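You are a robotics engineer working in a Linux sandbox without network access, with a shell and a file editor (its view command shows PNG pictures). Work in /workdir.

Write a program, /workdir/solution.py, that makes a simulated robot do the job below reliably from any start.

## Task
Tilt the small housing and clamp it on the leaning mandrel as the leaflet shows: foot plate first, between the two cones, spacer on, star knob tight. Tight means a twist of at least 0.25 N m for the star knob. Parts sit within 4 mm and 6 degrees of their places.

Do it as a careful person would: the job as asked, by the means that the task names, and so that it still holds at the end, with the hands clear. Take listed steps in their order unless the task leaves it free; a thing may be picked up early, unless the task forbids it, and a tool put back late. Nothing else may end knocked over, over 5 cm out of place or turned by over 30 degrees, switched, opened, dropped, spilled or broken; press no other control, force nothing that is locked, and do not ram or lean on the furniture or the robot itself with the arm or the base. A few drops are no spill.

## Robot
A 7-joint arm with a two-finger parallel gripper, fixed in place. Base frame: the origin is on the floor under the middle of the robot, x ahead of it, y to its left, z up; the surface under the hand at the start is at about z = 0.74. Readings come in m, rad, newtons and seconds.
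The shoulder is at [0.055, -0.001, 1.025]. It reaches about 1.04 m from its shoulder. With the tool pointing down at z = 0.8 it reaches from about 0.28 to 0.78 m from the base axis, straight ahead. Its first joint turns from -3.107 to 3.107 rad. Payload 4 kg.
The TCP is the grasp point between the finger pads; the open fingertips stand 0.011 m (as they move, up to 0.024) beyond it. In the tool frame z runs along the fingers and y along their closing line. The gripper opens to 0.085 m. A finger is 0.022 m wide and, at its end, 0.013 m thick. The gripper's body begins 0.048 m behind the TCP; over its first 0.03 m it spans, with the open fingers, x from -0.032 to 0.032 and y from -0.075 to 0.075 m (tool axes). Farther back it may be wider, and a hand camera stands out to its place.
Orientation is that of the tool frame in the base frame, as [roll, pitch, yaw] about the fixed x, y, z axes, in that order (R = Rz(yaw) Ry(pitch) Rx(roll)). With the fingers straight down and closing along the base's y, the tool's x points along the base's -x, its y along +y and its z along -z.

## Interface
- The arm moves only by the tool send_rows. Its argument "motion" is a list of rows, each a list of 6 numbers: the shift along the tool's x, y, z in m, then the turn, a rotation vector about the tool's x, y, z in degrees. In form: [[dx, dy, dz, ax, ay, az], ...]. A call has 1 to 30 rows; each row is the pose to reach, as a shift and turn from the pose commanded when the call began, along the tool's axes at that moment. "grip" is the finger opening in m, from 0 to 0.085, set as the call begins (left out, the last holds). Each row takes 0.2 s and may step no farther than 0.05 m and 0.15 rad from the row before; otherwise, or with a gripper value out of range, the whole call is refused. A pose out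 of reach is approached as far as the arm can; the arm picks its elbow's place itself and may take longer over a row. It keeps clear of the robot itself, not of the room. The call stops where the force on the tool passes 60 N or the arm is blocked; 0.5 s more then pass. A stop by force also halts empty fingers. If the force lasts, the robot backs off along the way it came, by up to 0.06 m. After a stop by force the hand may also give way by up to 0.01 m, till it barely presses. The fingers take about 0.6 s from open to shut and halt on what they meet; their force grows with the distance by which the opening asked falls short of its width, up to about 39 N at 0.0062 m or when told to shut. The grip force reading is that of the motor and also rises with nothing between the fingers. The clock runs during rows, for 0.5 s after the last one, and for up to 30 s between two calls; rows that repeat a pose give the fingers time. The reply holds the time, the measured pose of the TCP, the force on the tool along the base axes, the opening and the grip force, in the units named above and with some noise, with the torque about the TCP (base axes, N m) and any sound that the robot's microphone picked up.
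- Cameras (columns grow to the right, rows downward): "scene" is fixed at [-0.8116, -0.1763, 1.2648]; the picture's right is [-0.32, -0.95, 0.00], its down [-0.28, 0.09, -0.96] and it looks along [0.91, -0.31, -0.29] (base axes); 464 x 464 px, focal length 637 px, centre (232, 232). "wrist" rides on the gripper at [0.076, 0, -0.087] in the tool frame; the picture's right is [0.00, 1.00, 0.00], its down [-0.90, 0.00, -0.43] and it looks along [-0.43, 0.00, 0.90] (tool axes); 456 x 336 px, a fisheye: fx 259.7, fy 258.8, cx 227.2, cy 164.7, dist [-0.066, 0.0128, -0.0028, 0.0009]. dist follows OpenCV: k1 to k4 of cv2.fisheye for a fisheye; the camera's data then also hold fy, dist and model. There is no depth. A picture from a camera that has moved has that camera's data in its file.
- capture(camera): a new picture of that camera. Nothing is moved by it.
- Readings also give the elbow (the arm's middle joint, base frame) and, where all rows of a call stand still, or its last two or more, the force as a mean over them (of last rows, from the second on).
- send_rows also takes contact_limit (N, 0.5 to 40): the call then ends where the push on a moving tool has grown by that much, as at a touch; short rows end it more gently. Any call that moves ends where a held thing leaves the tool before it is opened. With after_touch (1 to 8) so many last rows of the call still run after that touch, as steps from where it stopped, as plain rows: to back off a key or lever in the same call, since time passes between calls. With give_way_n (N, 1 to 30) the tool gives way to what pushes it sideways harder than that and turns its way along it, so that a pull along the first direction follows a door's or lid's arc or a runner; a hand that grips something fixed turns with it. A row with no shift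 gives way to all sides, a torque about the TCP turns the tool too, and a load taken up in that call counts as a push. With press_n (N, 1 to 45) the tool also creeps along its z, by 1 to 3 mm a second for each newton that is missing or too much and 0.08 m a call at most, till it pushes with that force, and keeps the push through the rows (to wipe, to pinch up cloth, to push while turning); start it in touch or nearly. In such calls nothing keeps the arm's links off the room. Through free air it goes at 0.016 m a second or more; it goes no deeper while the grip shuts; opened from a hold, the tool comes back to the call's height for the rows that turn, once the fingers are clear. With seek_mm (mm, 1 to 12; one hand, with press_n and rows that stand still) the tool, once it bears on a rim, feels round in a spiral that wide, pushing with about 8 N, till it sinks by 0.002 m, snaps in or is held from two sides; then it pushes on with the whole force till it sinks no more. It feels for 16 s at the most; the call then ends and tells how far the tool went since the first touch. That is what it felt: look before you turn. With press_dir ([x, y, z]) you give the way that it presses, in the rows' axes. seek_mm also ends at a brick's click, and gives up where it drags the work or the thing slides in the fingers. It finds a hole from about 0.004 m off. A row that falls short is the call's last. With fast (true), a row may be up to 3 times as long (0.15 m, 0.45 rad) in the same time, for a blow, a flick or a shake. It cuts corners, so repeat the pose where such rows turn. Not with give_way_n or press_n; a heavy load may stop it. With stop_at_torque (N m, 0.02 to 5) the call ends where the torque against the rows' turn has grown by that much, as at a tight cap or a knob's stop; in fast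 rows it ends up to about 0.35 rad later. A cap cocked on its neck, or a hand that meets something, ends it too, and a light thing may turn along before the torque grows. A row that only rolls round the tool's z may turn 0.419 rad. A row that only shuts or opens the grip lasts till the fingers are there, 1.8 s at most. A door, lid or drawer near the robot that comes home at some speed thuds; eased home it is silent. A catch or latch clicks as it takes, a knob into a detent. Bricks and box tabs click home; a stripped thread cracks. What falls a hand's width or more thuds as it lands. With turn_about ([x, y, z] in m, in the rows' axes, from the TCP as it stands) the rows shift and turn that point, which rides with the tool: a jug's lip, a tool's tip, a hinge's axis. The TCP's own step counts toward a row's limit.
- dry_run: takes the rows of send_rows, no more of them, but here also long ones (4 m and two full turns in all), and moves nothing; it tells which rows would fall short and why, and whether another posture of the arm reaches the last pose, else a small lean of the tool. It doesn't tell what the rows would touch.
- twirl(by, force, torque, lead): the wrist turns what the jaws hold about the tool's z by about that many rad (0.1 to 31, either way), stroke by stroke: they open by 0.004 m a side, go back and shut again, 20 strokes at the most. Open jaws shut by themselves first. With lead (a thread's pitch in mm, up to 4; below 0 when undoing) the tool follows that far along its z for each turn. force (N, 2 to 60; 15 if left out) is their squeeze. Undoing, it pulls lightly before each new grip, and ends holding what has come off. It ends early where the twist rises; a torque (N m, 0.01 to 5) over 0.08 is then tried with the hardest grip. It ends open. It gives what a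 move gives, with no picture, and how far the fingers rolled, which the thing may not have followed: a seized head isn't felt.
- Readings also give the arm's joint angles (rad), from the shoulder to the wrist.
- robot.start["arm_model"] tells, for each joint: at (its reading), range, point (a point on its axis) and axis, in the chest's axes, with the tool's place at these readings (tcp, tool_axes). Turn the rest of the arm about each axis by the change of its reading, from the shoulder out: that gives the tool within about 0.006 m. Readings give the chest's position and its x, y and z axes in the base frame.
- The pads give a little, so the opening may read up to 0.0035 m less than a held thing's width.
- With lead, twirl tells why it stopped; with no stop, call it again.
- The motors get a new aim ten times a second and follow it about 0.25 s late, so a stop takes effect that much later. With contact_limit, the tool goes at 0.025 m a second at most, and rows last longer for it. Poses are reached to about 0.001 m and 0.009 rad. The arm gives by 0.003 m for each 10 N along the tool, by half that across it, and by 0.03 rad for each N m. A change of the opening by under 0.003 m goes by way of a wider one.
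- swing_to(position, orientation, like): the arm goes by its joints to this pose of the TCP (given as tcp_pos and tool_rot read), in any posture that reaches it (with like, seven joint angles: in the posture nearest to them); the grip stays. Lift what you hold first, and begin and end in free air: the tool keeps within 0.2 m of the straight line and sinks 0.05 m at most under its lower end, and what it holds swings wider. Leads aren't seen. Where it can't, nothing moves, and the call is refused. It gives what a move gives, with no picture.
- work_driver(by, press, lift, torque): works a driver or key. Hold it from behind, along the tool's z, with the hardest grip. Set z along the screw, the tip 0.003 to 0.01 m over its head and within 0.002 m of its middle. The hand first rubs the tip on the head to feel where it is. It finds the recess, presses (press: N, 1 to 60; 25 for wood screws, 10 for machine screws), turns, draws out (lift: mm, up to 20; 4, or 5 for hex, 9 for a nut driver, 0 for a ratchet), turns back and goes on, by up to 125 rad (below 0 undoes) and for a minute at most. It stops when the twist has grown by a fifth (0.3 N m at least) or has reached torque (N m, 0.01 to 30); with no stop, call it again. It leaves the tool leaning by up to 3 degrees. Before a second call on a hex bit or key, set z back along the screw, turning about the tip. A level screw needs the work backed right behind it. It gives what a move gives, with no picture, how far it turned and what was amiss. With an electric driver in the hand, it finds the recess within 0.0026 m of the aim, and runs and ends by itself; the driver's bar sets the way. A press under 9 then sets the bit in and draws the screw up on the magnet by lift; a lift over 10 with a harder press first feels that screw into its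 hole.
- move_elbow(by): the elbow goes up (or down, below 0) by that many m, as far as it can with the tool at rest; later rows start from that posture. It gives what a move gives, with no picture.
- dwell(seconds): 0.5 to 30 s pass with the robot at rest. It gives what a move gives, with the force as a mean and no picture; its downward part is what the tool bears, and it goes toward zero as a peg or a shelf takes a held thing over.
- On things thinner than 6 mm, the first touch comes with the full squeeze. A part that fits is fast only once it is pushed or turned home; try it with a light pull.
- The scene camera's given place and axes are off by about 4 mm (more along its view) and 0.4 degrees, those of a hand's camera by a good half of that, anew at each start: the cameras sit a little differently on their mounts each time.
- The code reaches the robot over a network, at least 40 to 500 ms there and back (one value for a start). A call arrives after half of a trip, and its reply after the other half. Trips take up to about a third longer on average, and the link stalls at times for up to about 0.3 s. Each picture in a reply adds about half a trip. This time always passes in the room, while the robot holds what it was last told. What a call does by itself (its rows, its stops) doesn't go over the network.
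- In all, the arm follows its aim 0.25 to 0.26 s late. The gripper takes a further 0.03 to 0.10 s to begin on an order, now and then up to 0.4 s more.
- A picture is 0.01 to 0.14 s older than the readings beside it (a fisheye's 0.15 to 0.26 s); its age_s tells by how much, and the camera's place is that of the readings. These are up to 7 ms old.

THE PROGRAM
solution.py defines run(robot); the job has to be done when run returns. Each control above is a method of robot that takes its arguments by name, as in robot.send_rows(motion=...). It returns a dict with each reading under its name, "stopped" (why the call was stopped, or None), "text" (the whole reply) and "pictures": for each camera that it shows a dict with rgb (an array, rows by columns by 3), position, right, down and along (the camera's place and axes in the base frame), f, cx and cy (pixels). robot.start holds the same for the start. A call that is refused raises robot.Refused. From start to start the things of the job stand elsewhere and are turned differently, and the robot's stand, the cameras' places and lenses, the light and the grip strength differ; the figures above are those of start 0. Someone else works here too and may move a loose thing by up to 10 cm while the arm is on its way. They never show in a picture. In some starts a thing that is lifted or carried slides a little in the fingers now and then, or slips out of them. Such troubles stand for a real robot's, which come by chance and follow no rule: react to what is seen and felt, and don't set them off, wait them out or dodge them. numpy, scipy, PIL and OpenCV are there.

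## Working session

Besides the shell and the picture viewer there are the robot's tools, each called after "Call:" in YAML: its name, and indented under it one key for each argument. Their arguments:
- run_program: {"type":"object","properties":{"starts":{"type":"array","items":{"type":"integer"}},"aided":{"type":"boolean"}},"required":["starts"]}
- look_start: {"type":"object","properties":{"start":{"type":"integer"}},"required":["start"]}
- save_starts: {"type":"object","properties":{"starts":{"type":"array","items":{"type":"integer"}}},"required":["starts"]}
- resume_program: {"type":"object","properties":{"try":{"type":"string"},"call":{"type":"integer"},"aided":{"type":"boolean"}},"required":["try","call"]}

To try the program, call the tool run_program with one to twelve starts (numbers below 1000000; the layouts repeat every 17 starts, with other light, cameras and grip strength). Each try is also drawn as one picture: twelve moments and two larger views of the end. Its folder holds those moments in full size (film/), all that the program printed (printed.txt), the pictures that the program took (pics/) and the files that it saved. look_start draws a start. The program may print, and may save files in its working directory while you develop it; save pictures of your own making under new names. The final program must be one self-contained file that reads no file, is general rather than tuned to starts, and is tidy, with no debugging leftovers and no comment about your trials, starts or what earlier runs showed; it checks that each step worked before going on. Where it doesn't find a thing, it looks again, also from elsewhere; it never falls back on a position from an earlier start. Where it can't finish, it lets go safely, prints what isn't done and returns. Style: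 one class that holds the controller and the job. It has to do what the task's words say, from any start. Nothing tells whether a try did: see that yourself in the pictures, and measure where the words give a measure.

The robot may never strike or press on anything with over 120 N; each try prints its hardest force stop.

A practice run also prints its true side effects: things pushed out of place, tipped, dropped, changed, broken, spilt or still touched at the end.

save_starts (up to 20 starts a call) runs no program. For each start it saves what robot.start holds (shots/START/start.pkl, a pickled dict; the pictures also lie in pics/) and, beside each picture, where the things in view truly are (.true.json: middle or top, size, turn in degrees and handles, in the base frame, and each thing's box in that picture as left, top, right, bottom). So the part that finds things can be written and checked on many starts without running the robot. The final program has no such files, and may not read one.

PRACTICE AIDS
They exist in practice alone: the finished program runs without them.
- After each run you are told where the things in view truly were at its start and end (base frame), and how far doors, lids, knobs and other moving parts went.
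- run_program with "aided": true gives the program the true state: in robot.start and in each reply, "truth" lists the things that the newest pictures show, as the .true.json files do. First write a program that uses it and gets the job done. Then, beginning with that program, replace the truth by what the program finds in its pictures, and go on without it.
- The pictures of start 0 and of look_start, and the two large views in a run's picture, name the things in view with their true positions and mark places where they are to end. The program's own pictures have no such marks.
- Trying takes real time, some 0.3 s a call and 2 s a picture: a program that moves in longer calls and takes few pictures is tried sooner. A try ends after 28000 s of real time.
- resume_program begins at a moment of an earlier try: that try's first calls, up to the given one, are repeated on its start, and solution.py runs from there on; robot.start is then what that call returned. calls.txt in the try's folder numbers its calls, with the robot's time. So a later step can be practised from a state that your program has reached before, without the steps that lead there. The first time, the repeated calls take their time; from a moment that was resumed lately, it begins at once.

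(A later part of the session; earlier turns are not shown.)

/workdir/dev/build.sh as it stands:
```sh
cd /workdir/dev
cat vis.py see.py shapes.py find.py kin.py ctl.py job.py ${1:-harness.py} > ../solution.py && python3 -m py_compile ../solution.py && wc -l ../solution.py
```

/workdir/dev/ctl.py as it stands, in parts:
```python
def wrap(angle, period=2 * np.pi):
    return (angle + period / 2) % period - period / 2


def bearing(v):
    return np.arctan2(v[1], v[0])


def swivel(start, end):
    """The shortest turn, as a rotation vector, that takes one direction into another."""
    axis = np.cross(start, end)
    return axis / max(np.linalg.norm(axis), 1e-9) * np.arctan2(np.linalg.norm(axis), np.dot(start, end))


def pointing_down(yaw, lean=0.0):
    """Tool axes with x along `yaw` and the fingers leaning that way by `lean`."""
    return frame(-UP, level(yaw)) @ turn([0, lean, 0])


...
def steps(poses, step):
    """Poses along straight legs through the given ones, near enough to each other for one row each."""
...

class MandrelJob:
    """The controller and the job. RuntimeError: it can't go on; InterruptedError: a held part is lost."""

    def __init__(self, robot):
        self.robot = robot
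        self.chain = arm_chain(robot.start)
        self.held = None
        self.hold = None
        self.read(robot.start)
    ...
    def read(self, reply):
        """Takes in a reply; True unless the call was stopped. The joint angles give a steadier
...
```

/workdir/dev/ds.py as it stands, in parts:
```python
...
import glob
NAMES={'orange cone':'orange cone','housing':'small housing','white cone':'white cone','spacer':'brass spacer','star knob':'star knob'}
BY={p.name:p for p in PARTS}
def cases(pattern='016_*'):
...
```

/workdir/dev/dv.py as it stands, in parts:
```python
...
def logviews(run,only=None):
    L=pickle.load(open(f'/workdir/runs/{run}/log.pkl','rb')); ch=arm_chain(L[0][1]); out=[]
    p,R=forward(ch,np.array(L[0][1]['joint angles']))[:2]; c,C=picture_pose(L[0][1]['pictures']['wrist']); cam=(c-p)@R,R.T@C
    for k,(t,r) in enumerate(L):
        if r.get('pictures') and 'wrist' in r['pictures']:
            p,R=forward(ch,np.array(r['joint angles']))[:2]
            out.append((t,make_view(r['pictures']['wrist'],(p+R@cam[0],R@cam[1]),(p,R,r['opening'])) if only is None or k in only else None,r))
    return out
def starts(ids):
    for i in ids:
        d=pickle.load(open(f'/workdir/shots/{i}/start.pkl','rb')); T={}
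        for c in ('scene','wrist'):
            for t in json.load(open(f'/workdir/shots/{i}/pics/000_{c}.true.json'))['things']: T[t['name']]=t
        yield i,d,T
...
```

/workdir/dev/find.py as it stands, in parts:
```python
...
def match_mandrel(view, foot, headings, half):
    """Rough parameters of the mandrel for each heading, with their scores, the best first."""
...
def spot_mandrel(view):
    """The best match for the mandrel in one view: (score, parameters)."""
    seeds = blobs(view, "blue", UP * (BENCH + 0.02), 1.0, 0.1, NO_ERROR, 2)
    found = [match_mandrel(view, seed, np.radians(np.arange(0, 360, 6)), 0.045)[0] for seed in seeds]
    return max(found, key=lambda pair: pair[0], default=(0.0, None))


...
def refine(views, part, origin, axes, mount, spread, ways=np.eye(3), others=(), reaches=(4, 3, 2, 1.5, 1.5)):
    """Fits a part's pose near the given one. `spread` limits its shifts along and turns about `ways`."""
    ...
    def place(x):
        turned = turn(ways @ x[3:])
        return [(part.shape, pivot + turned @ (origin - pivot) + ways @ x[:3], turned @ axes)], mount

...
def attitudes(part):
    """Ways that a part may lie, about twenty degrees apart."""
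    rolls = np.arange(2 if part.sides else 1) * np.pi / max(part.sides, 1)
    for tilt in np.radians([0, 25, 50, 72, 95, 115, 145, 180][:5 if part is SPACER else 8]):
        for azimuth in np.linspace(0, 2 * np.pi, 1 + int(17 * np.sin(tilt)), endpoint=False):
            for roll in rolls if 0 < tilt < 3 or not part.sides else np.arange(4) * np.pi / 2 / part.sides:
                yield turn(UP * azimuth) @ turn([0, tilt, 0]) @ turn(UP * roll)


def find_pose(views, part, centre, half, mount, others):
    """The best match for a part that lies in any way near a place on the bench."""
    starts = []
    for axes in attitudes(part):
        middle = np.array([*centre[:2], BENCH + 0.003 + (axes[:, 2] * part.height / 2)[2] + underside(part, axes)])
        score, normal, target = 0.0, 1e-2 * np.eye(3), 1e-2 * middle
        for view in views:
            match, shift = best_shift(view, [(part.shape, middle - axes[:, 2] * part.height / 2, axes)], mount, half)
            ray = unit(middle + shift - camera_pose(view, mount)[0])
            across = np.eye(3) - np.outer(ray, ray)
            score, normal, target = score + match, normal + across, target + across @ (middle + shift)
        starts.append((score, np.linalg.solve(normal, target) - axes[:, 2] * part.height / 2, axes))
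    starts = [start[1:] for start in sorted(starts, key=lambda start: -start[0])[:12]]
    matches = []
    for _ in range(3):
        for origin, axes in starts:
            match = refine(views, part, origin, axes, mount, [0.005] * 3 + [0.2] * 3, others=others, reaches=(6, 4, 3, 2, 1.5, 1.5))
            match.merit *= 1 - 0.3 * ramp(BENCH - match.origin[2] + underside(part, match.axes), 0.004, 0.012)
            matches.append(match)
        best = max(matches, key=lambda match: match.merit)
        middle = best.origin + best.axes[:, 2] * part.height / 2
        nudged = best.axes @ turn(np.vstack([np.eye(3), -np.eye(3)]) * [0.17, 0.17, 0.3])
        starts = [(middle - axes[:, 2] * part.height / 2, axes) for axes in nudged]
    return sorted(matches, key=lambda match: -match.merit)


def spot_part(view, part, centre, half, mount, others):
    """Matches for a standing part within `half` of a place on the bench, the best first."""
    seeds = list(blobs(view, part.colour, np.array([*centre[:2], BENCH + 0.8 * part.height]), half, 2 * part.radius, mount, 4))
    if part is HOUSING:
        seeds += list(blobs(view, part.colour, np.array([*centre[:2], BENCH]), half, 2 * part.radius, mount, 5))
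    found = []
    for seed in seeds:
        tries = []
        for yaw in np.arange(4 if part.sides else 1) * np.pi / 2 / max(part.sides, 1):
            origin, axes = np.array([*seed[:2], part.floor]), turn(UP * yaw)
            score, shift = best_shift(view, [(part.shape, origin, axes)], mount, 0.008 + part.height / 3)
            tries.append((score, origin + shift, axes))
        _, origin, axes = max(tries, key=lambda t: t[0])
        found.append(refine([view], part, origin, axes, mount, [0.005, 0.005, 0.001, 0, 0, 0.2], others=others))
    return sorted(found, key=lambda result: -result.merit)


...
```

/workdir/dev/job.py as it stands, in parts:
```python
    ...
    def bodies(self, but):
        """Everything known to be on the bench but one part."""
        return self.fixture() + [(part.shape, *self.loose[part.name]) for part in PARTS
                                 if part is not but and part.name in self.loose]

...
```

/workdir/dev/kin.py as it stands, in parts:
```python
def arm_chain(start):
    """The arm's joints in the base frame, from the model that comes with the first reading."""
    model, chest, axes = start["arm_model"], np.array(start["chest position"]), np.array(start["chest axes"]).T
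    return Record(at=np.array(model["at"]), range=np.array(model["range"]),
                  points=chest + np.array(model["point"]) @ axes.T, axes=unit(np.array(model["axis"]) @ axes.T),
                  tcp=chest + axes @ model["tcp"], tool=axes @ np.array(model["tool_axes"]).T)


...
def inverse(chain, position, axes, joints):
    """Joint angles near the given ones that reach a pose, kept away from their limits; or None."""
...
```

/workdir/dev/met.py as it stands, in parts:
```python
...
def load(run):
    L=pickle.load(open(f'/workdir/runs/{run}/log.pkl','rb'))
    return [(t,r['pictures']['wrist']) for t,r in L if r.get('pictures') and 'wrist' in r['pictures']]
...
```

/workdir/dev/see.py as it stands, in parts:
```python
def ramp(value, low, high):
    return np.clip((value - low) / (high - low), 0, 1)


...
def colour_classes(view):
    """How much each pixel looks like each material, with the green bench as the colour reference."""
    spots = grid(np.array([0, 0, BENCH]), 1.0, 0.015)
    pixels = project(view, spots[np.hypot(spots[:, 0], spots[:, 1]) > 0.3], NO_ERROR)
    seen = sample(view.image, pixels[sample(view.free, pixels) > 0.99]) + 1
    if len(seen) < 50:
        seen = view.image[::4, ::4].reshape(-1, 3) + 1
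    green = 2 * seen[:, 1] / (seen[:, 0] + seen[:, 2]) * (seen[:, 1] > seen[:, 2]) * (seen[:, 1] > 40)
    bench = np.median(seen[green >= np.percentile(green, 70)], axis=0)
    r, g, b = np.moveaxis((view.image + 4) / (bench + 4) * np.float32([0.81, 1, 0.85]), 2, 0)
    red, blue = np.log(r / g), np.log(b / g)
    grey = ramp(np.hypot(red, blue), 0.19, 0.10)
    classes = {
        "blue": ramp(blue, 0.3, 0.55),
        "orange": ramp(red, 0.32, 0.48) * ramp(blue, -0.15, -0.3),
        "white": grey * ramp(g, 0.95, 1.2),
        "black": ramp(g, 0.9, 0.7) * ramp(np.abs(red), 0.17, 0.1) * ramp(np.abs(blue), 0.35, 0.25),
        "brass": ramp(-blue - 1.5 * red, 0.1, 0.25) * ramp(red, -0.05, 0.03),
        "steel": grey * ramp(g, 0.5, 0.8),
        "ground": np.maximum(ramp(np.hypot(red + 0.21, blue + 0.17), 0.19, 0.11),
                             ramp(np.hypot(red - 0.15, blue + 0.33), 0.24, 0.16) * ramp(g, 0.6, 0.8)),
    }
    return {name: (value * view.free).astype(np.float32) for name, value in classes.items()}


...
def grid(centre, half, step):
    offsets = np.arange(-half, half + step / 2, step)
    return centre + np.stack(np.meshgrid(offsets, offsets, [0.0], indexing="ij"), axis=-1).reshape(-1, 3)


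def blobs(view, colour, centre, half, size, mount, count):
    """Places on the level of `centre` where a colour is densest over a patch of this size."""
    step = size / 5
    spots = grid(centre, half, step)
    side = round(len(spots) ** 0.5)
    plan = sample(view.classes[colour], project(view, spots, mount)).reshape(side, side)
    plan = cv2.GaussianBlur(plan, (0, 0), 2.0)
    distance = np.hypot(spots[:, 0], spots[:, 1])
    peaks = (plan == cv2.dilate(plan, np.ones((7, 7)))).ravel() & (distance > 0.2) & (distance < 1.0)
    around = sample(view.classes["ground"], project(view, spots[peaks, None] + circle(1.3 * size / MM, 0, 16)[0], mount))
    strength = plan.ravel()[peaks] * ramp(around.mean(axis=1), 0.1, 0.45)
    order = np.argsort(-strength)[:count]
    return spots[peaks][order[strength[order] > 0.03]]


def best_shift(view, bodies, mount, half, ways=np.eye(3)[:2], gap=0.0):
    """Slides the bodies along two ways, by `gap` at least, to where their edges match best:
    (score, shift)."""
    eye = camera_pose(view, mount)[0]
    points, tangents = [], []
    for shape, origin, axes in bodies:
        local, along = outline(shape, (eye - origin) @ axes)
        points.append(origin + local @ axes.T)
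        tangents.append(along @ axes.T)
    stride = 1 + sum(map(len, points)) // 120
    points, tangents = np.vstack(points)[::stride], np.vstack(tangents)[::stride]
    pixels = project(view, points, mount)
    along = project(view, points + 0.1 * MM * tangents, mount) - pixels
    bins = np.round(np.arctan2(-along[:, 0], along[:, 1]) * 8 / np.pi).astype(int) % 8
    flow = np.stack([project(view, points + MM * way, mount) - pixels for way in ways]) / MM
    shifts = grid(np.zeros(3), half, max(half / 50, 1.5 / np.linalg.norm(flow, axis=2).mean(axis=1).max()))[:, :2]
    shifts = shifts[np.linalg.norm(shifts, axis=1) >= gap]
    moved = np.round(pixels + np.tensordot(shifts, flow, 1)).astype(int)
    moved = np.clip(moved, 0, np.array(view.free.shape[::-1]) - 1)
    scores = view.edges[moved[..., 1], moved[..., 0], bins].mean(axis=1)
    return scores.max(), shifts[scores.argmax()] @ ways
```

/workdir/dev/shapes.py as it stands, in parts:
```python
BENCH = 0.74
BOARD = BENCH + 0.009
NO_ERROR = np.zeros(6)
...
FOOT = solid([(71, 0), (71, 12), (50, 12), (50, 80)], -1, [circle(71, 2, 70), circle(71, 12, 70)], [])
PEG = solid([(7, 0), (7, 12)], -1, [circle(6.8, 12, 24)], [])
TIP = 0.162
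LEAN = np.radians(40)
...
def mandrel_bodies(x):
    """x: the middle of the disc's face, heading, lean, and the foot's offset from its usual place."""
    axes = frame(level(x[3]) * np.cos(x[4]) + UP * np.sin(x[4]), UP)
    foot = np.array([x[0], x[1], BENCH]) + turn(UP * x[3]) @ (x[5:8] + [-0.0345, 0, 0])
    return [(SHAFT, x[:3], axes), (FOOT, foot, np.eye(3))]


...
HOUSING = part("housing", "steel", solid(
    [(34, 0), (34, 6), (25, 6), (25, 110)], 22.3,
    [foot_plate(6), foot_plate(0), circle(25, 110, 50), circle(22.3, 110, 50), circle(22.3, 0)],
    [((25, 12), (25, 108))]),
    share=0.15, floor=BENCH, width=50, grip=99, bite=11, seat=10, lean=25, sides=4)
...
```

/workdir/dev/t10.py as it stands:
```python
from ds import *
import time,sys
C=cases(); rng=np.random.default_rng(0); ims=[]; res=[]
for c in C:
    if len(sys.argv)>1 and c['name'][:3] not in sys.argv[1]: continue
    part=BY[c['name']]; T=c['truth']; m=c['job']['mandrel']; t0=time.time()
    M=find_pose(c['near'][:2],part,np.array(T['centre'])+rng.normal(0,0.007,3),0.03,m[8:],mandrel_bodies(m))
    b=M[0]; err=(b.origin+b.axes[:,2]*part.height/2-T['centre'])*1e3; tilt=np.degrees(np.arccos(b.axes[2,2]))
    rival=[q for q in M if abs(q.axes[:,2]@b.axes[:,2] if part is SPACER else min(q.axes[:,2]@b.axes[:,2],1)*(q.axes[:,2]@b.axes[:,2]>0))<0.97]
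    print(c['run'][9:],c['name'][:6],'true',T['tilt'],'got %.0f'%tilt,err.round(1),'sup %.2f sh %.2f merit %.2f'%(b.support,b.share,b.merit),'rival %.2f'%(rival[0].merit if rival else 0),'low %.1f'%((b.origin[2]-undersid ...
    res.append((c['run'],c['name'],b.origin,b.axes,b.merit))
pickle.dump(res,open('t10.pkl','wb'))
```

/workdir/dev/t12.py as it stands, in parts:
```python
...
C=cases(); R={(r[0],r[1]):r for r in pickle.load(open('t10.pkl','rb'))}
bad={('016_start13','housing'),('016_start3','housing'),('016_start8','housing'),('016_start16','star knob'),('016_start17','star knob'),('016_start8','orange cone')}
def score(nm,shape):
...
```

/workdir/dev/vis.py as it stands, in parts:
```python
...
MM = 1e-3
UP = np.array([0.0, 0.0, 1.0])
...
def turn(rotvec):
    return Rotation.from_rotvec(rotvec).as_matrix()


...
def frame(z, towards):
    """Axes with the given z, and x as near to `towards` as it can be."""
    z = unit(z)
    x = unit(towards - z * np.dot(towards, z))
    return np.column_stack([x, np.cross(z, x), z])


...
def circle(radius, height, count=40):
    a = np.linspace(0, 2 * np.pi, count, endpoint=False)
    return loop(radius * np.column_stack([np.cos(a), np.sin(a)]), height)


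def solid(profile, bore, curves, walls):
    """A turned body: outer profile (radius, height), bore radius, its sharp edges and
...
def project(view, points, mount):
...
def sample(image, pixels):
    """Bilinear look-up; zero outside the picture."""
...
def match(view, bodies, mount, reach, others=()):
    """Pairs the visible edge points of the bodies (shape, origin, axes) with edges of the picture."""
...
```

```bash
cd /workdir/dev; python3 - <<'EOF'
s=open('find.py').read()
s=s.replace("1 + int(17 * np.sin(tilt))","1 + int((35 if part is HOUSING else 17) * np.sin(tilt))")
s=s.replace("np.vstack([np.eye(3), -np.eye(3)]) * [0.17, 0.17, 0.3])","np.vstack([np.eye(3), -np.eye(3), [np.pi / 0.17, 0, 0]]) * [0.17, 0.17, 0.3])")
open('find.py','w').write(s)
EOF
python3 t10.py hou
cat > t13.py <<'EOF'
from ds import *
import time,sys
C=cases()
for c in C:
    part=BY[c['name']]; T=c['truth']; m=c['job']['mandrel']; v=c['wide']; t0=time.time()
    S=blobs(v,part.colour,UP*(BENCH+0.025),0.95,2*part.radius,m[8:],6)
    out=[]
    for s in S:
        d=np.linalg.norm((s-T['centre'])[:2])
        b=find_pose([v],part,s,0.04,m[8:],mandrel_bodies(m))[0]
        e=np.linalg.norm((b.origin+b.axes[:,2]*part.height/2-T['centre'])[:2])
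        out.append('[%s%.2f]'%('d%.0f e%.0f '%(d*1e3,e*1e3) if d<0.06 else '',b.merit))
    print(c['run'][9:],c['name'][:6],T['tilt'],*out,'%.0fs'%(time.time()-t0))
EOF
python3 t13.py | sort -k2,2 -s
```

```text
1 housin true 100 got 100 [0.5 0.7 0.8] sup 0.66 sh 0.70 merit 0.66 rival 0.48 low 0.7 4.3s
10 housin true 95 got 95 [ 1.   0.1 -2.8] sup 0.77 sh 0.68 merit 0.77 rival 0.35 low -2.6 5.0s
13 housin true 11 got 11 [-1.3 -1.  -1.6] sup 0.54 sh 0.28 merit 0.54 rival 0.40 low -0.1 4.3s
14 housin true 100 got 100 [-0.7  0.5 -0.6] sup 0.76 sh 0.68 merit 0.60 rival 0.34 low -9.7 4.5s
16 housin true 95 got 95 [-0.3 -0.8 -1.3] sup 0.70 sh 0.77 merit 0.70 rival 0.36 low -1.1 4.3s
2 housin true 95 got 95 [-0.9 -0.5 -0.8] sup 0.74 sh 0.42 merit 0.74 rival 0.39 low -0.8 5.1s
3 housin true 95 got 95 [-0.7 -0.6 -0.3] sup 0.80 sh 0.64 merit 0.80 rival 0.45 low -0.2 6.1s
5 housin true 92 got 92 [ 0.4  0.7 -0.5] sup 0.78 sh 0.57 merit 0.78 rival 0.47 low 3.6 4.9s
8 housin true 95 got 95 [0.  0.3 1.1] sup 0.59 sh 0.64 merit 0.59 rival 0.37 low 1.2 4.4s
9 housin true 95 got 95 [-0.3 -0.8 -1.8] sup 0.66 sh 0.63 merit 0.66 rival 0.31 low -1.5 4.5s
1 housin 100 [0.91] [d6 e3 0.70] [0.72] [0.51] [0.34] [0.32] 10s
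10 housin 95 [0.57] [0.44] [0.40] [0.73] [d24 e11 1.00] [0.66] 9s
13 housin 11 [0.59] [0.46] [0.76] [0.15] [0.91] [0.31] 8s
14 housin 100 [d2 e4 0.91] [0.84] [0.74] [0.67] [0.43] [0.69] 8s
16 housin 95 [0.85] [d12 e3 0.80] [0.73] [0.60] [0.80] [0.46] 10s
2 housin 95 [0.74] [0.53] [0.57] [0.30] [0.89] [0.38] 8s
3 housin 95 [0.83] [d11 e3 0.68] [0.65] [0.41] [0.30] [0.58] 15s
5 housin 92 [d12 e2 0.70] [0.94] [0.89] [0.52] [0.47] [0.45] 10s
8 housin 95 [0.85] [d6 e1 0.72] [0.91] [0.91] [0.69] [0.52] 10s
9 housin 95 [0.84] [d19 e3 0.63] [0.67] [0.53] [0.55] [0.57] 10s
1 orange 0 [d7 e1 0.82] 1s
10 orange 103 [d6 e3 0.94] 1s
13 orange 103 [d5 e2 0.95] 1s
14 orange 0 [d2 e1 0.92] 1s
15 orange 0 [d4 e1 0.90] 1s
16 orange 101 [d4 e2 0.97] 1s
17 orange 103 [d5 e2 0.71] 1s
2 orange 0 [d1 e1 0.75] 1s
3 orange 0 [d6 e1 0.93] 1s
5 orange 102 [d6 e1 0.83] 1s
8 orange 86 [d1 e3 0.92] 1s
9 orange 103 [d9 e2 0.76] 1s
1 spacer 180 [0.79] [d9 e2 0.59] [0.13] [0.04] [0.35] [0.16] 3s
10 spacer 0 [d4 e1 1.00] [0.82] [0.14] [0.13] [0.12] [0.09] 2s
13 spacer 0 [d4 e3 1.00] [0.90] [0.20] [0.21] [0.11] [0.21] 2s
14 spacer 0 [d7 e2 1.00] [d54 e37 0.40] [d54 e34 0.80] [0.00] [0.01] [0.00] 2s
16 spacer 180 [d3 e1 1.00] [0.15] [0.24] [0.04] [0.16] [0.00] 3s
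17 spacer 180 [d8 e2 1.00] [0.64] [0.20] [0.05] [0.09] [0.12] 3s
2 spacer 0 [0.33] [0.09] [0.31] [0.03] [0.13] [0.03] 3s
3 spacer 180 [d4 e1 1.00] [0.54] [0.21] [0.23] [0.01] [0.16] 3s
5 spacer 180 [d2 e2 1.00] [0.92] [0.12] [0.16] [0.11] [0.00] 3s
8 spacer 0 [d2 e1 1.00] [0.18] [0.15] [0.14] [0.11] [0.14] 3s
9 spacer 90 [d4 e6 0.91] [0.69] [0.09] [0.09] [0.24] [0.00] 3s
1 star k 44 [d5 e3 0.82] [0.11] [0.60] [0.15] [0.00] [0.00] 4s
10 star k 48 [0.71] [d15 e8 0.91] [0.23] [0.08] [0.48] [0.10] 5s
13 star k 180 [0.57] [0.16] [d3 e1 0.50] [0.15] [0.19] [0.03] 4s
14 star k 48 [0.20] [0.64] [0.42] [d1 e2 0.85] [0.25] [0.02] 4s
15 star k 90 [0.52] [d1 e8 0.59] [0.71] [0.16] [0.58] [0.16] 4s
16 star k 90 [0.17] [0.61] [d9 e6 0.50] [0.00] [0.38] [0.06] 4s
17 star k 180 [0.24] [0.00] [0.00] [0.00] [0.45] [d3 e1 0.60] 4s
2 star k 0 [d1 e2 0.94] [0.69] [0.25] [0.17] [0.51] [0.66] 4s
3 star k 4 [0.22] [d5 e32 0.09] [0.21] [0.04] [0.67] [0.05] 4s
5 star k 90 [d3 e1 0.64] [0.07] [0.29] [0.04] [0.00] [0.07] 4s
8 star k 0 [0.22] [d3 e2 0.97] [0.27] [0.28] [0.07] [0.00] 5s
9 star k 90 [0.25] [0.21] [d8 e3 0.45] [0.10] [0.00] [0.44] 5s
1 white  55 [0.43] [0.39] [0.25] [d5 e1 0.95] [0.28] [0.29] 5s
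10 white  180 [0.41] [d17 e4 0.88] [0.49] [0.12] [0.16] [0.34] 3s
13 white  180 [d8 e4 0.86] [0.00] 1s
14 white  6 [0.26] [0.28] [d4 e3 1.00] [0.02] [0.26] [0.48] 3s
15 white  180 [0.56] [d4 e0 0.97] [0.73] [0.17] [0.01] [0.00] 3s
16 white  180 [0.18] [0.70] [d6 e7 0.66] [0.48] [0.09] [0.06] 3s
17 white  180 [0.62] [0.55] [d10 e4 0.70] [0.00] [0.04] 2s
2 white  180 [0.29] [d8 e2 0.92] [0.14] [0.02] 2s
3 white  55 [0.29] [d7 e1 0.89] [0.35] 2s
5 white  0 [0.53] [d7 e3 1.00] [0.92] [0.27] [0.20] [0.02] 3s
8 white  55 [0.51] [0.50] [0.36] [0.67] [d4 e2 0.91] [0.12] 3s
9 white  0 [0.50] [0.39] [0.10] [d3 e5 0.96] [0.42] [0.70] 3s
```

```bash
cd /workdir/dev; cat > t14.py <<'EOF'
from ds import *
C=cases(); ims=[]
for run,nm in [('1','housing'),('10','housing'),('13','housing'),('2','housing'),('17','star knob'),('14','star knob'),('3','star knob'),('8','white cone'),('1','spacer')]:
    c=[c for c in C if c['run']=='016_start'+run and c['name']==nm][0]
    part=BY[c['name']]; T=c['truth']; m=c['job']['mandrel']; v=c['wide']
    S=blobs(v,part.colour,UP*(BENCH+0.025),0.95,2*part.radius,m[8:],6); im=v.rgb.copy()
    for k,s in enumerate(S):
        p=project(v,s,m[8:]).astype(int); cv2.circle(im,tuple(map(int,p)),3,(255,0,255),-1); cv2.putText(im,str(k),(int(p[0])+4,int(p[1])),0,0.5,(255,0,0),2)
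    cv2.putText(im,run+' '+nm,(20,330),0,0.5,(255,255,0),1); ims.append(im)
cv2.imwrite('a.png',np.vstack([np.hstack(ims[i:i+3]) for i in range(0,9,3)])[...,::-1])
EOF
python3 t14.py
```

```text
(no output)
```

View /workdir/dev/a.png

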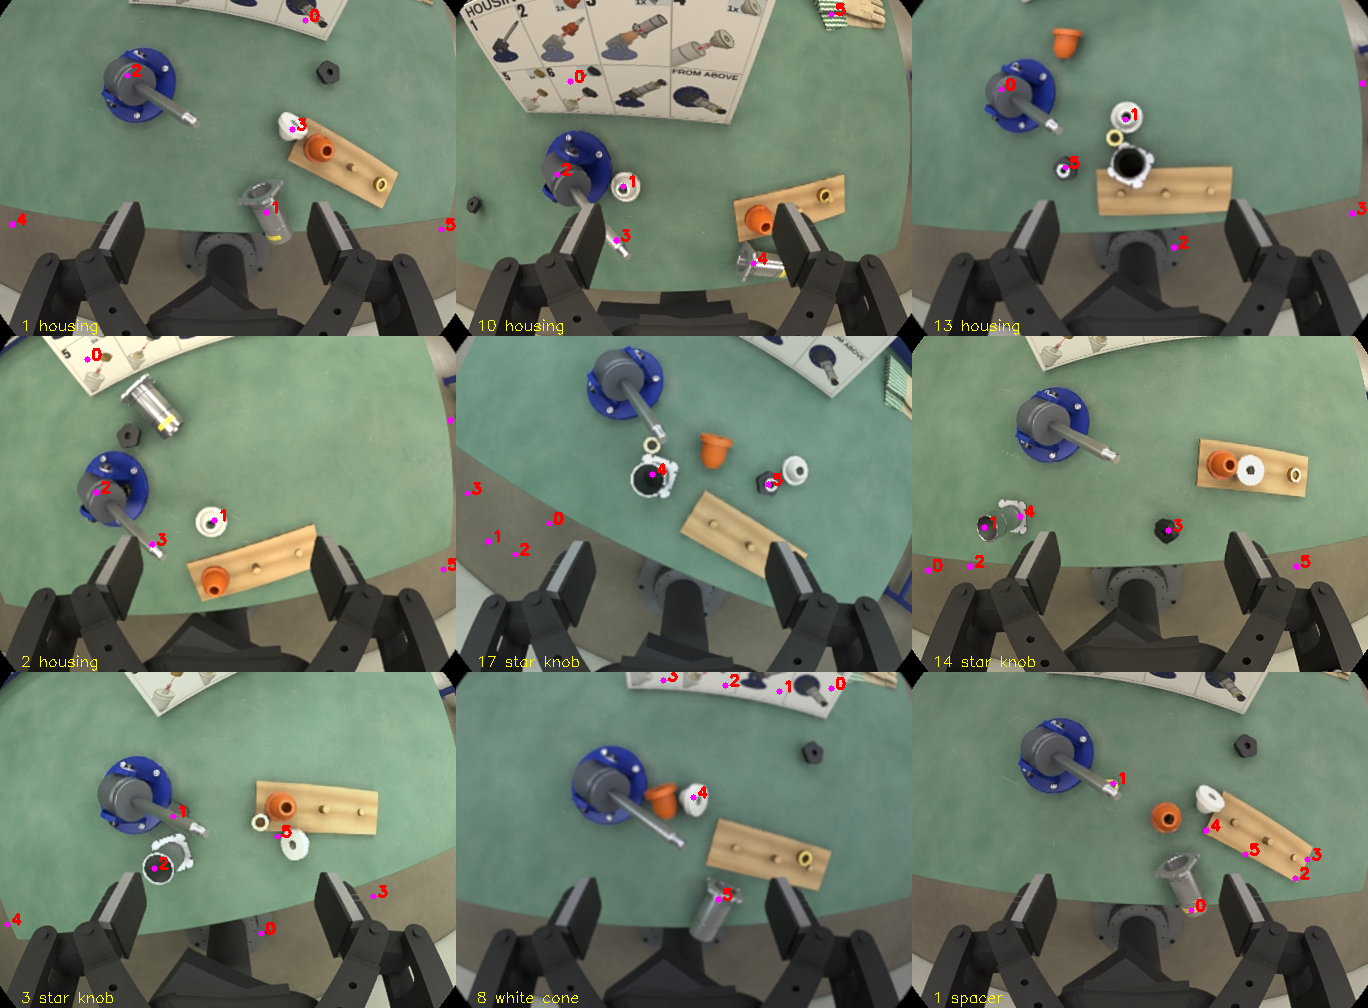

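```bash
cd /workdir/dev; cat > t15.py <<'EOF'
from dv import *
src=open('ctl.py').read(); exec(src[:src.index('class Mandrel')])
d=next(starts([0]))[1]; ch=arm_chain(d)
def post(p,A):
    up=turn(swivel(A[:,2],-UP))@A
    q=inverse(ch,p,up,np.array([bearing(p),0.5,0,1.6,0,1.0,wrap(bearing(up[:,0])-bearing(p))]))
    for _,a in steps([(p,up),(p,A)],0.02)[1:]:
        if q is None: return None
        q=inverse(ch,p,a,q)
    return q
for lean in (45,60,70,-45):
  for r in (0.45,0.55,0.68):
    row=[]
    for roll in (0.3,0.8,1.2,1.57,2.0,2.5,2.9):
        q=post(np.array([r,0,0.78]),pointing_down(roll,np.radians(lean)))
        row.append('        -        ' if q is None else '%4.1f%5.1f%4.1f%5.1f'%tuple(q[[2,4,5,6]]))
    print(lean,r,'|'.join(row))
EOF
python3 t15.py; python3 - <<'EOF'
import json,glob
for i in (0,1,2,10,14):
  for c in ('scene','wrist'):
    for t in json.load(open(f'/workdir/shots/{i}/pics/000_{c}.true.json'))['things']:
        if t['name'] in('peg board','leaflet'): print(i,t)
EOF
```

```text
0 {'name': 'peg board', 'centre': [0.084, -0.463, 0.757], 'size': [0.26, 0.09, 0.035], 'yaw': 175.0, 'tilt': 0, 'foot_top_z': [0.74, 0.775], 'box': [181, 330, 269, 418]}
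0 {'name': 'peg board', 'centre': [0.084, -0.463, 0.757], 'size': [0.26, 0.09, 0.035], 'yaw': 175.0, 'tilt': 0, 'foot_top_z': [0.74, 0.775], 'box': [167, -1, 231, 147]}
1 {'name': 'peg board', 'centre': [0.551, 0.214, 0.757], 'size': [0.26, 0.09, 0.035], 'yaw': -68.0, 'tilt': 0, 'foot_top_z': [0.74, 0.775], 'box': [275, 330, 417, 398]}
1 {'name': 'peg board', 'centre': [0.551, 0.214, 0.757], 'size': [0.26, 0.09, 0.035], 'yaw': -68.0, 'tilt': 0, 'foot_top_z': [0.74, 0.775], 'box': [184, 114, 332, 206]}
2 {'name': 'peg board', 'centre': [0.369, 0.199, 0.757], 'size': [0.26, 0.09, 0.035], 'yaw': -37.0, 'tilt': 0, 'foot_top_z': [0.74, 0.775], 'box': [155, 308, 272, 405]}
2 {'name': 'peg board', 'centre': [0.369, 0.199, 0.757], 'size': [0.26, 0.09, 0.035], 'yaw': -37.0, 'tilt': 0, 'foot_top_z': [0.74, 0.775], 'box': [78, 73, 175, 213]}
10 {'name': 'peg board', 'centre': [0.436, -0.252, 0.757], 'size': [0.26, 0.09, 0.035], 'yaw': -82.0, 'tilt': 0, 'foot_top_z': [0.74, 0.775], 'box': [221, 345, 403, 444]}
10 {'name': 'peg board', 'centre': [0.436, -0.252, 0.757], 'size': [0.26, 0.09, 0.035], 'yaw': -82.0, 'tilt': 0, 'foot_top_z': [0.74, 0.775], 'box': [167, 136, 291, 189]}Traceback (most recent call last):
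  File "/workdir/dev/t15.py", line 3, in <module>
    d=next(starts([0]))[1]; ch=arm_chain(d)
                               ~~~~~~~~~^^^
  File "<string>", line 5, in arm_chain
KeyError: 'arm_model'
```

```bash
cd /workdir/dev; sed -i "s#d=next(starts(\[0\]))\[1\]#d=pickle.load(open('/workdir/runs/014_start0/log.pkl','rb'))[0][1]#" t15.py; python3 t15.py
```

```text
45 0.45         -        |-0.9  0.1-0.2  1.4|-0.8 -0.3 0.4  2.1|-0.5 -0.4 0.8  2.3|-0.3 -0.3 1.2  2.5|-0.2 -0.1 1.5  2.7|-0.4  0.2 1.6  2.8
45 0.55 -0.5  0.2-0.7  0.5|-0.9 -0.1-0.0  1.5|-0.7 -0.4 0.5  2.0|-0.4 -0.4 1.0  2.2|-0.3 -0.3 1.4  2.4|-0.2 -0.2 1.8  2.7|-0.4  0.2 2.0  2.8
45 0.68 -0.5  0.0-0.4  0.6|-0.8 -0.3 0.2  1.6|-0.5 -0.5 0.8  1.9|-0.3 -0.4 1.3  2.1|        -        |        -        |        -        
60 0.45         -        |-1.0  0.3-0.1  1.5|-0.8 -0.3 0.5  2.2|-0.5 -0.4 1.0  2.5|-0.3 -0.4 1.4  2.6|-0.3 -0.2 1.8  2.7|-0.4  0.1 1.9  2.8
60 0.55 -0.4  0.4-1.2  0.6|-1.0  0.0-0.0  1.7|-0.8 -0.5 0.6  2.2|-0.5 -0.5 1.2  2.4|-0.3 -0.4 1.7  2.4|        -        |        -        
60 0.68 -0.6  0.3-0.8  0.6|-1.0 -0.3 0.1  1.8|-0.6 -0.7 0.9  2.2|-0.4 -0.6 1.5  2.1|        -        |        -        |        -        
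70 0.45         -        |-1.0  0.4 0.0  1.6|-0.9 -0.3 0.6  2.3|-0.5 -0.5 1.1  2.5|-0.3 -0.4 1.6  2.6|-0.3 -0.2 2.0  2.7|        -        
70 0.55 -0.4  0.6-1.4  0.7|-1.1  0.1 0.0  1.8|-0.7 -0.6 0.8  2.5|-0.5 -0.6 1.3  2.4|-0.3 -0.5 1.8  2.4|        -        |        -        
70 0.68 -0.6  0.5-1.0  0.6|-1.1 -0.2 0.2  2.0|-0.6 -0.8 1.0  2.3|-0.4 -0.6 1.6  2.2|        -        |        -        |        -        
-45 0.45  0.1  0.1 1.6  0.2| 0.2  0.2 1.4  0.5| 0.3  0.3 1.1  0.6| 0.5  0.4 0.8  0.8| 0.8  0.3 0.3  1.1| 0.8 -0.2-0.4  2.0|        -        
-45 0.55  0.1  0.1 2.0  0.2| 0.2  0.2 1.7  0.6| 0.3  0.3 1.3  0.8| 0.4  0.4 1.0  0.9| 0.7  0.4 0.5  1.1| 0.9 -0.0-0.2  1.9| 0.6  0.0-0.8  2.5
-45 0.68         -        |        -        | 0.3  0.4 1.8  1.0| 0.4  0.4 1.3  1.1| 0.6  0.5 0.7  1.3| 0.8  0.2 0.0  1.8| 0.6  0.2-0.4  2.3
```

```bash
cd /workdir/dev; python3 - <<'EOF'
s=open('see.py').read()
a=s.index('    classes = {'); b=s.index('    return {name: (value * view.free)')
s=s[:a]+'''    classes = {
        "blue": ramp(blue, 0.3, 0.55),
        "orange": ramp(red, 0.32, 0.48) * ramp(blue, -0.15, -0.3),
        "white": grey * ramp(g, 0.95, 1.2),
        "black": ramp(g, 0.9, 0.7) * ramp(np.abs(red), 0.17, 0.1) * ramp(np.abs(blue), 0.35, 0.25),
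        "brass": ramp(-blue - 1.5 * red, 0.1, 0.25) * ramp(red, -0.05, 0.03),
        "green": ramp(np.hypot(red + 0.21, blue + 0.17), 0.19, 0.11),
        "wood": ramp(np.hypot(red - 0.15, blue + 0.33), 0.24, 0.16) * ramp(g, 0.6, 0.8),
    }
    classes["ground"] = np.maximum(classes["green"], classes["wood"])
    classes["steel"] = 1 - np.max([classes[name] for name in ("ground", "blue", "orange")], axis=0)
'''+s[b:]
a=s.index('def blobs('); b=s.index('def best_shift(')
s=s[:a]+'''def plan_of(view, image, centre, half, step, mount):
    """An image of this view, redrawn as a plan of the level of `centre`; with each cell's place."""
    spots = grid(centre, half, step)
    spots = spots.reshape(round(len(spots) ** 0.5), -1, 3)
    return sample(image, project(view, spots, mount)), spots


def patches(mask, least, bridge):
    """The corners (row, column) of each patch that has at least so many cells once gaps are bridged."""
    mask = cv2.morphologyEx(mask.astype(np.uint8), cv2.MORPH_OPEN, np.ones((3, 3), np.uint8))
    mask = cv2.morphologyEx(mask, cv2.MORPH_CLOSE, np.ones((bridge, bridge), np.uint8))
    contours = cv2.findContours(mask, cv2.RETR_EXTERNAL, cv2.CHAIN_APPROX_SIMPLE)[0]
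    return [cv2.convexHull(contour) for contour in contours if cv2.contourArea(contour) >= least]


def filled(mask, least, bridge):
    hulls = np.zeros(mask.shape, np.uint8)
    for corners in patches(mask, least, bridge):
        cv2.fillConvexPoly(hulls, corners, 1)
    return hulls


def uncovered(view, bodies, mount):
    """The pixels that show none of the bodies."""
    mask = np.ones(view.free.shape, np.float32)
    for shape, origin, axes in bodies:
        rings = [project(view, origin + circle(r / MM + 2, h / MM, 16)[0] @ axes.T, mount)
                 for r, h in zip(shape.radii, shape.heights)]
        for pair in zip(rings, rings[1:]):
            cv2.fillConvexPoly(mask, cv2.convexHull(np.vstack(pair).round().astype(np.int32)), 0)
    return mask


def survey(view, bodies, mount):
    """Plans of the bench in 1 cm cells: where the view shows it bare, how far it extends, and
    where the leaflet stands over it."""
    open_view = uncovered(view, bodies, mount)
    image = np.dstack([view.classes["green"], view.classes["white"] * open_view])
    plan, spots = plan_of(view, image, UP * BENCH, 1.0, 0.01, mount)
    bare = plan[..., 0] > 0.5
    leaflet = filled((plan[..., 1] > 0.5) & (np.hypot(spots[..., 0], spots[..., 1]) > 0.5), 130, 3)
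    return Record(spots=spots, bare=bare, extent=filled(bare, 200, 9), leaflet=leaflet, open_view=open_view)


def blobs(view, colour, centre, half, size, mount, others=()):
    """Places on the level of `centre` where a colour is densest over a patch of this size, on the
    bench and apart from the other bodies: (strength, place), the strongest first."""
    bench = survey(view, others, mount)
    plan, spots = plan_of(view, view.classes[colour] * bench.open_view, centre, half, size / 5, mount)
    allowed = cv2.dilate(bench.extent, np.ones((3, 3), np.uint8)) & ~bench.leaflet
    plan = cv2.GaussianBlur(plan * sample(allowed.astype(np.float32), (spots[..., 1::-1] + 1) / 0.01), (0, 0), 2.0)
    peaks = (plan == cv2.dilate(plan, np.ones((7, 7)))) & (plan > 0.03) & (np.hypot(spots[..., 0], spots[..., 1]) < 1.0)
    if not peaks.any():
        return []
    around = sample(view.classes["ground"], project(view, spots[peaks][:, None] + circle(1.3 * size / MM, 0, 16)[0], mount))
    strength = plan[peaks] * ramp(around.mean(axis=1), 0.05, 0.4)
    return [(strength[k], spots[peaks][k]) for k in np.argsort(-strength) if strength[k] > 0.03]


'''+s[b:]
open('see.py','w').write(s)

s=open('find.py').read()
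s=s.replace('''    seeds = blobs(view, "blue", UP * (BENCH + 0.02), 1.0, 0.1, NO_ERROR, 2)
    found = [match_mandrel(view, seed, np.radians(np.arange(0, 360, 6)), 0.045)[0] for seed in seeds]''','''    seeds = blobs(view, "blue", UP * (BENCH + 0.02), 1.0, 0.1, NO_ERROR)[:2]
    found = [match_mandrel(view, seed, np.radians(np.arange(0, 360, 6)), 0.045)[0] for _, seed in seeds]''')
a=s.index('def spot_part(')
s=s[:a]+'''def spot_standing(view, part, centre, half, mount, others):
    """Matches for a part that stands on the level of `centre` within `half` of it, the best first."""
    found = []
    for height in (0.8, 0.0) if part is HOUSING else (0.7,):
        for _, seed in blobs(view, part.colour, centre + UP * height * part.height, half, 2 * part.radius, mount, others)[:3]:
            tries = []
            for yaw in np.arange(4 if part.sides else 1) * np.pi / 2 / max(part.sides, 1):
                origin, axes = np.array([*seed[:2], centre[2]]), turn(UP * yaw)
                score, shift = best_shift(view, [(part.shape, origin, axes)], mount, 0.008 + part.height / 3)
                tries.append((score, origin + shift, axes))
            _, origin, axes = max(tries, key=lambda t: t[0])
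            found.append(refine([view], part, origin, axes, mount, [0.005, 0.005, 0.001, 0, 0, 0.2], others=others))
    return sorted(found, key=lambda match: -match.merit)


def spot_board(view, mount):
    """The pose of the peg board if the view shows the whole of it, or None."""
    plan, spots = plan_of(view, view.classes["wood"] * ramp(view.image[..., 0], 90, 110), UP * BOARD, 0.9, 0.003, mount)
    for corners in patches(plan > 0.5, 1500, 13):
        box = cv2.boxPoints(cv2.minAreaRect(corners))[:, ::-1] * 0.003 + spots[0, 0, :2]
        across, along = sorted((box[1] - box[0], box[2] - box[1]), key=np.linalg.norm)
        if np.abs([np.linalg.norm(along), np.linalg.norm(across)] - 2 * BOARD_HALF).max() < 0.014:
            return np.array([*box.mean(axis=0), BOARD]), frame(UP, np.array([*along, 0]))
    return None
'''
open('find.py','w').write(s)

s=open('shapes.py').read()
s=s.replace('PEG = solid([(7, 0), (7, 12)], -1, [circle(6.8, 12, 24)], [])\n','PEG = solid([(8, 0), (8, 26)], -1, [circle(7, 26, 24)], [])\nPEG_PLACES = (-0.085, 0.0, 0.085)\nBOARD_HALF = np.array([0.13, 0.045])\n')
open('shapes.py','w').write(s)
EOF
cat > t16.py <<'EOF'
from ds import *
import time,sys
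C=cases()
for c in C:
    part=BY[c['name']]; T=c['truth']; m=c['job']['mandrel']; t0=time.time(); out=[]
    others=mandrel_bodies(m)+[(BY[n].shape,*p) for n,p in c['job']['loose'].items() if n!=c['name']]
    for v,half in [(c['wide'],0.95)]+[(v,0.15) for v in c['near'][:1]]:
        S=blobs(v,part.colour,np.array([*(T['centre'][:2] if half<0.5 else (0,0)),BENCH+0.025]),half,2*part.radius,m[8:],others)[:4]
        for w,s in S:
            d=np.linalg.norm((s-T['centre'])[:2]); out.append('[%s%.2f]'%('d%.0f '%(d*1e3) if d<0.06 else '',w))
        out.append('|')
    print(c['run'][9:],c['name'][:6],T['tilt'],*out,'%.1fs'%(time.time()-t0))
EOF
python3 t16.py | sort -k2,2 -s
cat > t17.py <<'EOF'
from ds import *
for f in sorted(glob.glob('/workdir/runs/014_*')):
    V=logviews(os.path.basename(f)); out=[]; m=V[-1][2]['job']['mandrel']
    for t,v,r in V:
        T={x['name']:x for x in r.get('truth',[])}
        if not ('around' in t or t.startswith('fetch')) or 'peg board' not in T: continue
        b=spot_board(v,m[8:])
        out.append(('W' if 'around' in t else 'h')+('-' if b is None else '%.0f/%.0f'%(np.linalg.norm(b[0][:2]-T['peg board']['centre'][:2])*1e3,(np.degrees(np.arctan2(b[1][1,0],b[1][0,0]))-T['peg board']['yaw']+90)%180-90)))
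    print(f[-7:],*out[:22])
EOF
python3 t17.py
```

```text
1 housin 100 [0.78] [d26 0.59] [0.27] [0.15] | [d28 0.78] [0.09] | 0.0s
10 housin 95 [d24 0.33] [0.29] [0.25] [0.17] | [d19 0.76] | 0.0s
13 housin 11 [d6 0.54] [0.37] [0.32] [0.26] | [0.79] [0.58] [d1 0.53] | 0.0s
14 housin 100 [0.74] [d18 0.65] [0.27] [0.16] | [d19 0.65] [0.54] [0.23] | 0.0s
16 housin 95 [0.70] [0.67] [0.37] [d30 0.36] | [d20 0.47] [d43 0.38] [0.38] [0.18] | 0.0s
2 housin 95 [d26 0.63] [0.34] [0.26] [0.21] | [d13 0.68] [0.42] [0.05] | 0.0s
3 housin 95 [0.82] [d11 0.56] [0.42] [0.17] | [d14 0.66] [0.44] [0.40] [0.15] | 0.0s
5 housin 92 [d2 0.69] [0.54] [0.52] [0.37] | [d19 0.75] [0.57] [0.46] | 0.0s
8 housin 95 [d31 0.72] [0.70] [0.54] [0.27] | [d14 0.74] [0.48] [0.31] | 0.0s
9 housin 95 [0.75] [d6 0.65] [0.47] [0.46] | [d31 0.69] [0.47] [0.09] | 0.0s
1 orange 0 [d7 0.44] | [d8 0.61] | 0.0s
10 orange 103 [d6 0.57] | [d10 0.66] | 0.0s
13 orange 103 [d5 0.56] | [d8 0.60] | 0.0s
14 orange 0 [d2 0.36] | [d8 0.61] | 0.0s
15 orange 0 [d4 0.46] | [d10 0.61] | 0.0s
16 orange 101 [d4 0.55] | [d6 0.56] | 0.0s
17 orange 103 [d5 0.51] | [d6 0.62] | 0.0s
2 orange 0 [d1 0.60] | [d6 0.67] | 0.0s
3 orange 0 [d6 0.29] | [d22 0.37] | 0.0s
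5 orange 102 [d6 0.58] | [d10 0.66] | 0.0s
8 orange 86 [d1 0.54] | [d17 0.71] | 0.0s
9 orange 103 [d10 0.26] | [d8 0.66] | 0.0s
1 spacer 180 [0.06] [0.06] [0.05] [0.04] | [d8 0.47] | 0.0s
10 spacer 0 [d4 0.52] [0.28] [0.07] [0.07] | [d6 0.61] [0.06] [0.06] [0.05] | 0.0s
13 spacer 0 [d4 0.53] [0.05] [0.05] [0.05] | [d0 0.16] [0.06] [0.06] [0.05] | 0.0s
14 spacer 0 [d7 0.34] [d54 0.22] [d54 0.20] [d45 0.17] | [d6 0.57] [0.06] [0.05] [0.04] | 0.0s
16 spacer 180 [d3 0.53] [0.06] [0.06] [0.05] | [d8 0.59] [0.04] | 0.0s
17 spacer 180 [d3 0.12] [0.08] [0.07] [0.07] | [d8 0.56] [0.11] | 0.0s
2 spacer 0 [0.06] [0.06] [0.06] [0.06] | | 0.0s
3 spacer 180 [d4 0.25] [0.13] [0.11] [0.08] | [d6 0.63] [0.22] [0.21] [0.05] | 0.0s
5 spacer 180 [d2 0.19] [0.05] [0.05] [0.04] | [d12 0.43] [0.17] | 0.0s
8 spacer 0 [d8 0.29] [0.06] [0.06] [0.06] | [d6 0.30] [0.05] [0.04] [0.04] | 0.0s
9 spacer 90 [d4 0.44] [0.27] [0.06] [0.06] | [d13 0.38] | 0.0s
1 star k 44 [0.56] [0.56] [d10 0.52] [0.47] | [d2 0.55] [0.17] [0.09] [0.04] | 0.0s
10 star k 48 [d4 0.63] [0.32] [0.25] [0.17] | [d2 0.48] [0.09] | 0.0s
13 star k 180 [0.60] [0.57] [0.56] [0.54] | [d17 0.37] [0.21] [0.10] | 0.0s
14 star k 48 [0.56] [0.56] [0.55] [d1 0.51] | [0.83] [0.75] [d2 0.43] [0.06] | 0.0s
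15 star k 90 [0.50] [d1 0.35] [0.30] [0.23] | [0.65] [d7 0.40] [0.05] [0.03] | 0.0s
16 star k 90 [0.56] [0.56] [d9 0.49] [0.43] | [d18 0.53] [0.05] [0.03] | 0.0s
17 star k 180 [0.60] [0.55] [0.54] [0.53] | [d19 0.40] [0.05] [0.05] [0.04] | 0.0s
2 star k 0 [d1 0.61] [0.24] [0.14] [0.04] | [d2 0.65] [0.04] | 0.0s
3 star k 4 [0.69] [0.69] [0.28] [d13 0.23] | [d2 0.57] [0.04] [0.03] | 0.0s
5 star k 90 [0.57] [0.56] [0.56] [d3 0.48] | [0.62] [d17 0.62] [0.43] [0.42] | 0.0s
8 star k 0 [0.62] [d3 0.60] [0.52] [0.50] | [d2 0.65] [0.33] [0.16] | 0.0s
9 star k 90 [0.70] [0.70] [d8 0.47] [0.37] | [d12 0.55] [0.11] | 0.0s
1 white  55 [0.68] [d5 0.48] [0.16] [0.05] | [d10 0.59] [0.18] [0.12] | 0.0s
10 white  180 [d17 0.40] [0.28] [0.05] [0.05] | [d19 0.44] [0.20] | 0.0s
13 white  180 [d8 0.49] [0.06] | [d19 0.52] [0.09] [0.04] | 0.0s
14 white  6 [d4 0.45] [0.28] [0.26] [0.03] | [d16 0.62] [0.51] | 0.0s
15 white  180 [0.56] [d4 0.47] [0.21] [0.09] | [d8 0.49] [0.36] | 0.0s
16 white  180 [0.69] [0.56] [0.52] [d6 0.44] | [d19 0.48] | 0.0s
17 white  180 [d10 0.49] [0.23] [0.20] [0.05] | [d8 0.41] | 0.0s
2 white  180 [d8 0.52] [0.34] [0.17] [0.03] | [d19 0.53] | 0.0s
3 white  55 [0.85] [d7 0.53] [0.08] | [d6 0.48] [0.10] | 0.0s
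5 white  0 [0.78] [d7 0.51] [0.34] | [d6 0.56] [0.12] | 0.0s
8 white  55 [0.71] [0.66] [0.63] [0.52] | [d6 0.59] | 0.0s
9 white  0 [0.70] [0.68] [d3 0.55] [0.25] | [d6 0.60] [0.19] | 0.0s
_start0 W- W5/0 h- h- W3/-0 W- W2/0
_start1 W3/-0 h- h-
start10 W3/0 h1/0 h1/1 h2/-0 h1/-0 h-
start11 W1/-0 h- h- h2/-0 h1/-0 h-
start12 W2/1 h3/0 W1/1 W- h- W3/1 W- W3/1 W1/1 W1/1 W1/1
_start3 W1/0 h1/0 h- h- h- h1/0 h0/0 h-
_start4 W1/0 h2/0 h0/0 W2/-0 h2/0 h3/-0 h1/0 W2/0 h2/-0 h2/0 h- h- h-
_start5 W1/-0 W2/-0 h3/-0 h3/-1 h1/-0 h2/-0 h-
_start6 W3/0 W2/0 h2/0 W3/1 W4/1 W2/1 W1/1 h3/0 W1/0 W3/0 W3/1 W1/1 W3/1
_start7 W3/0 h- W3/0 W1/0 h- h2/0 W1/0 h- W2/0 h- W2/0 W- W- W2/1 W1/0 W2/0
_start8 W1/0 W2/0 W1/0 h- h1/0 h1/-0 h2/-1 h-
_start9 W2/-0 h2/-0 h- h1/-0 h0/-0 h1/-0 h-
```

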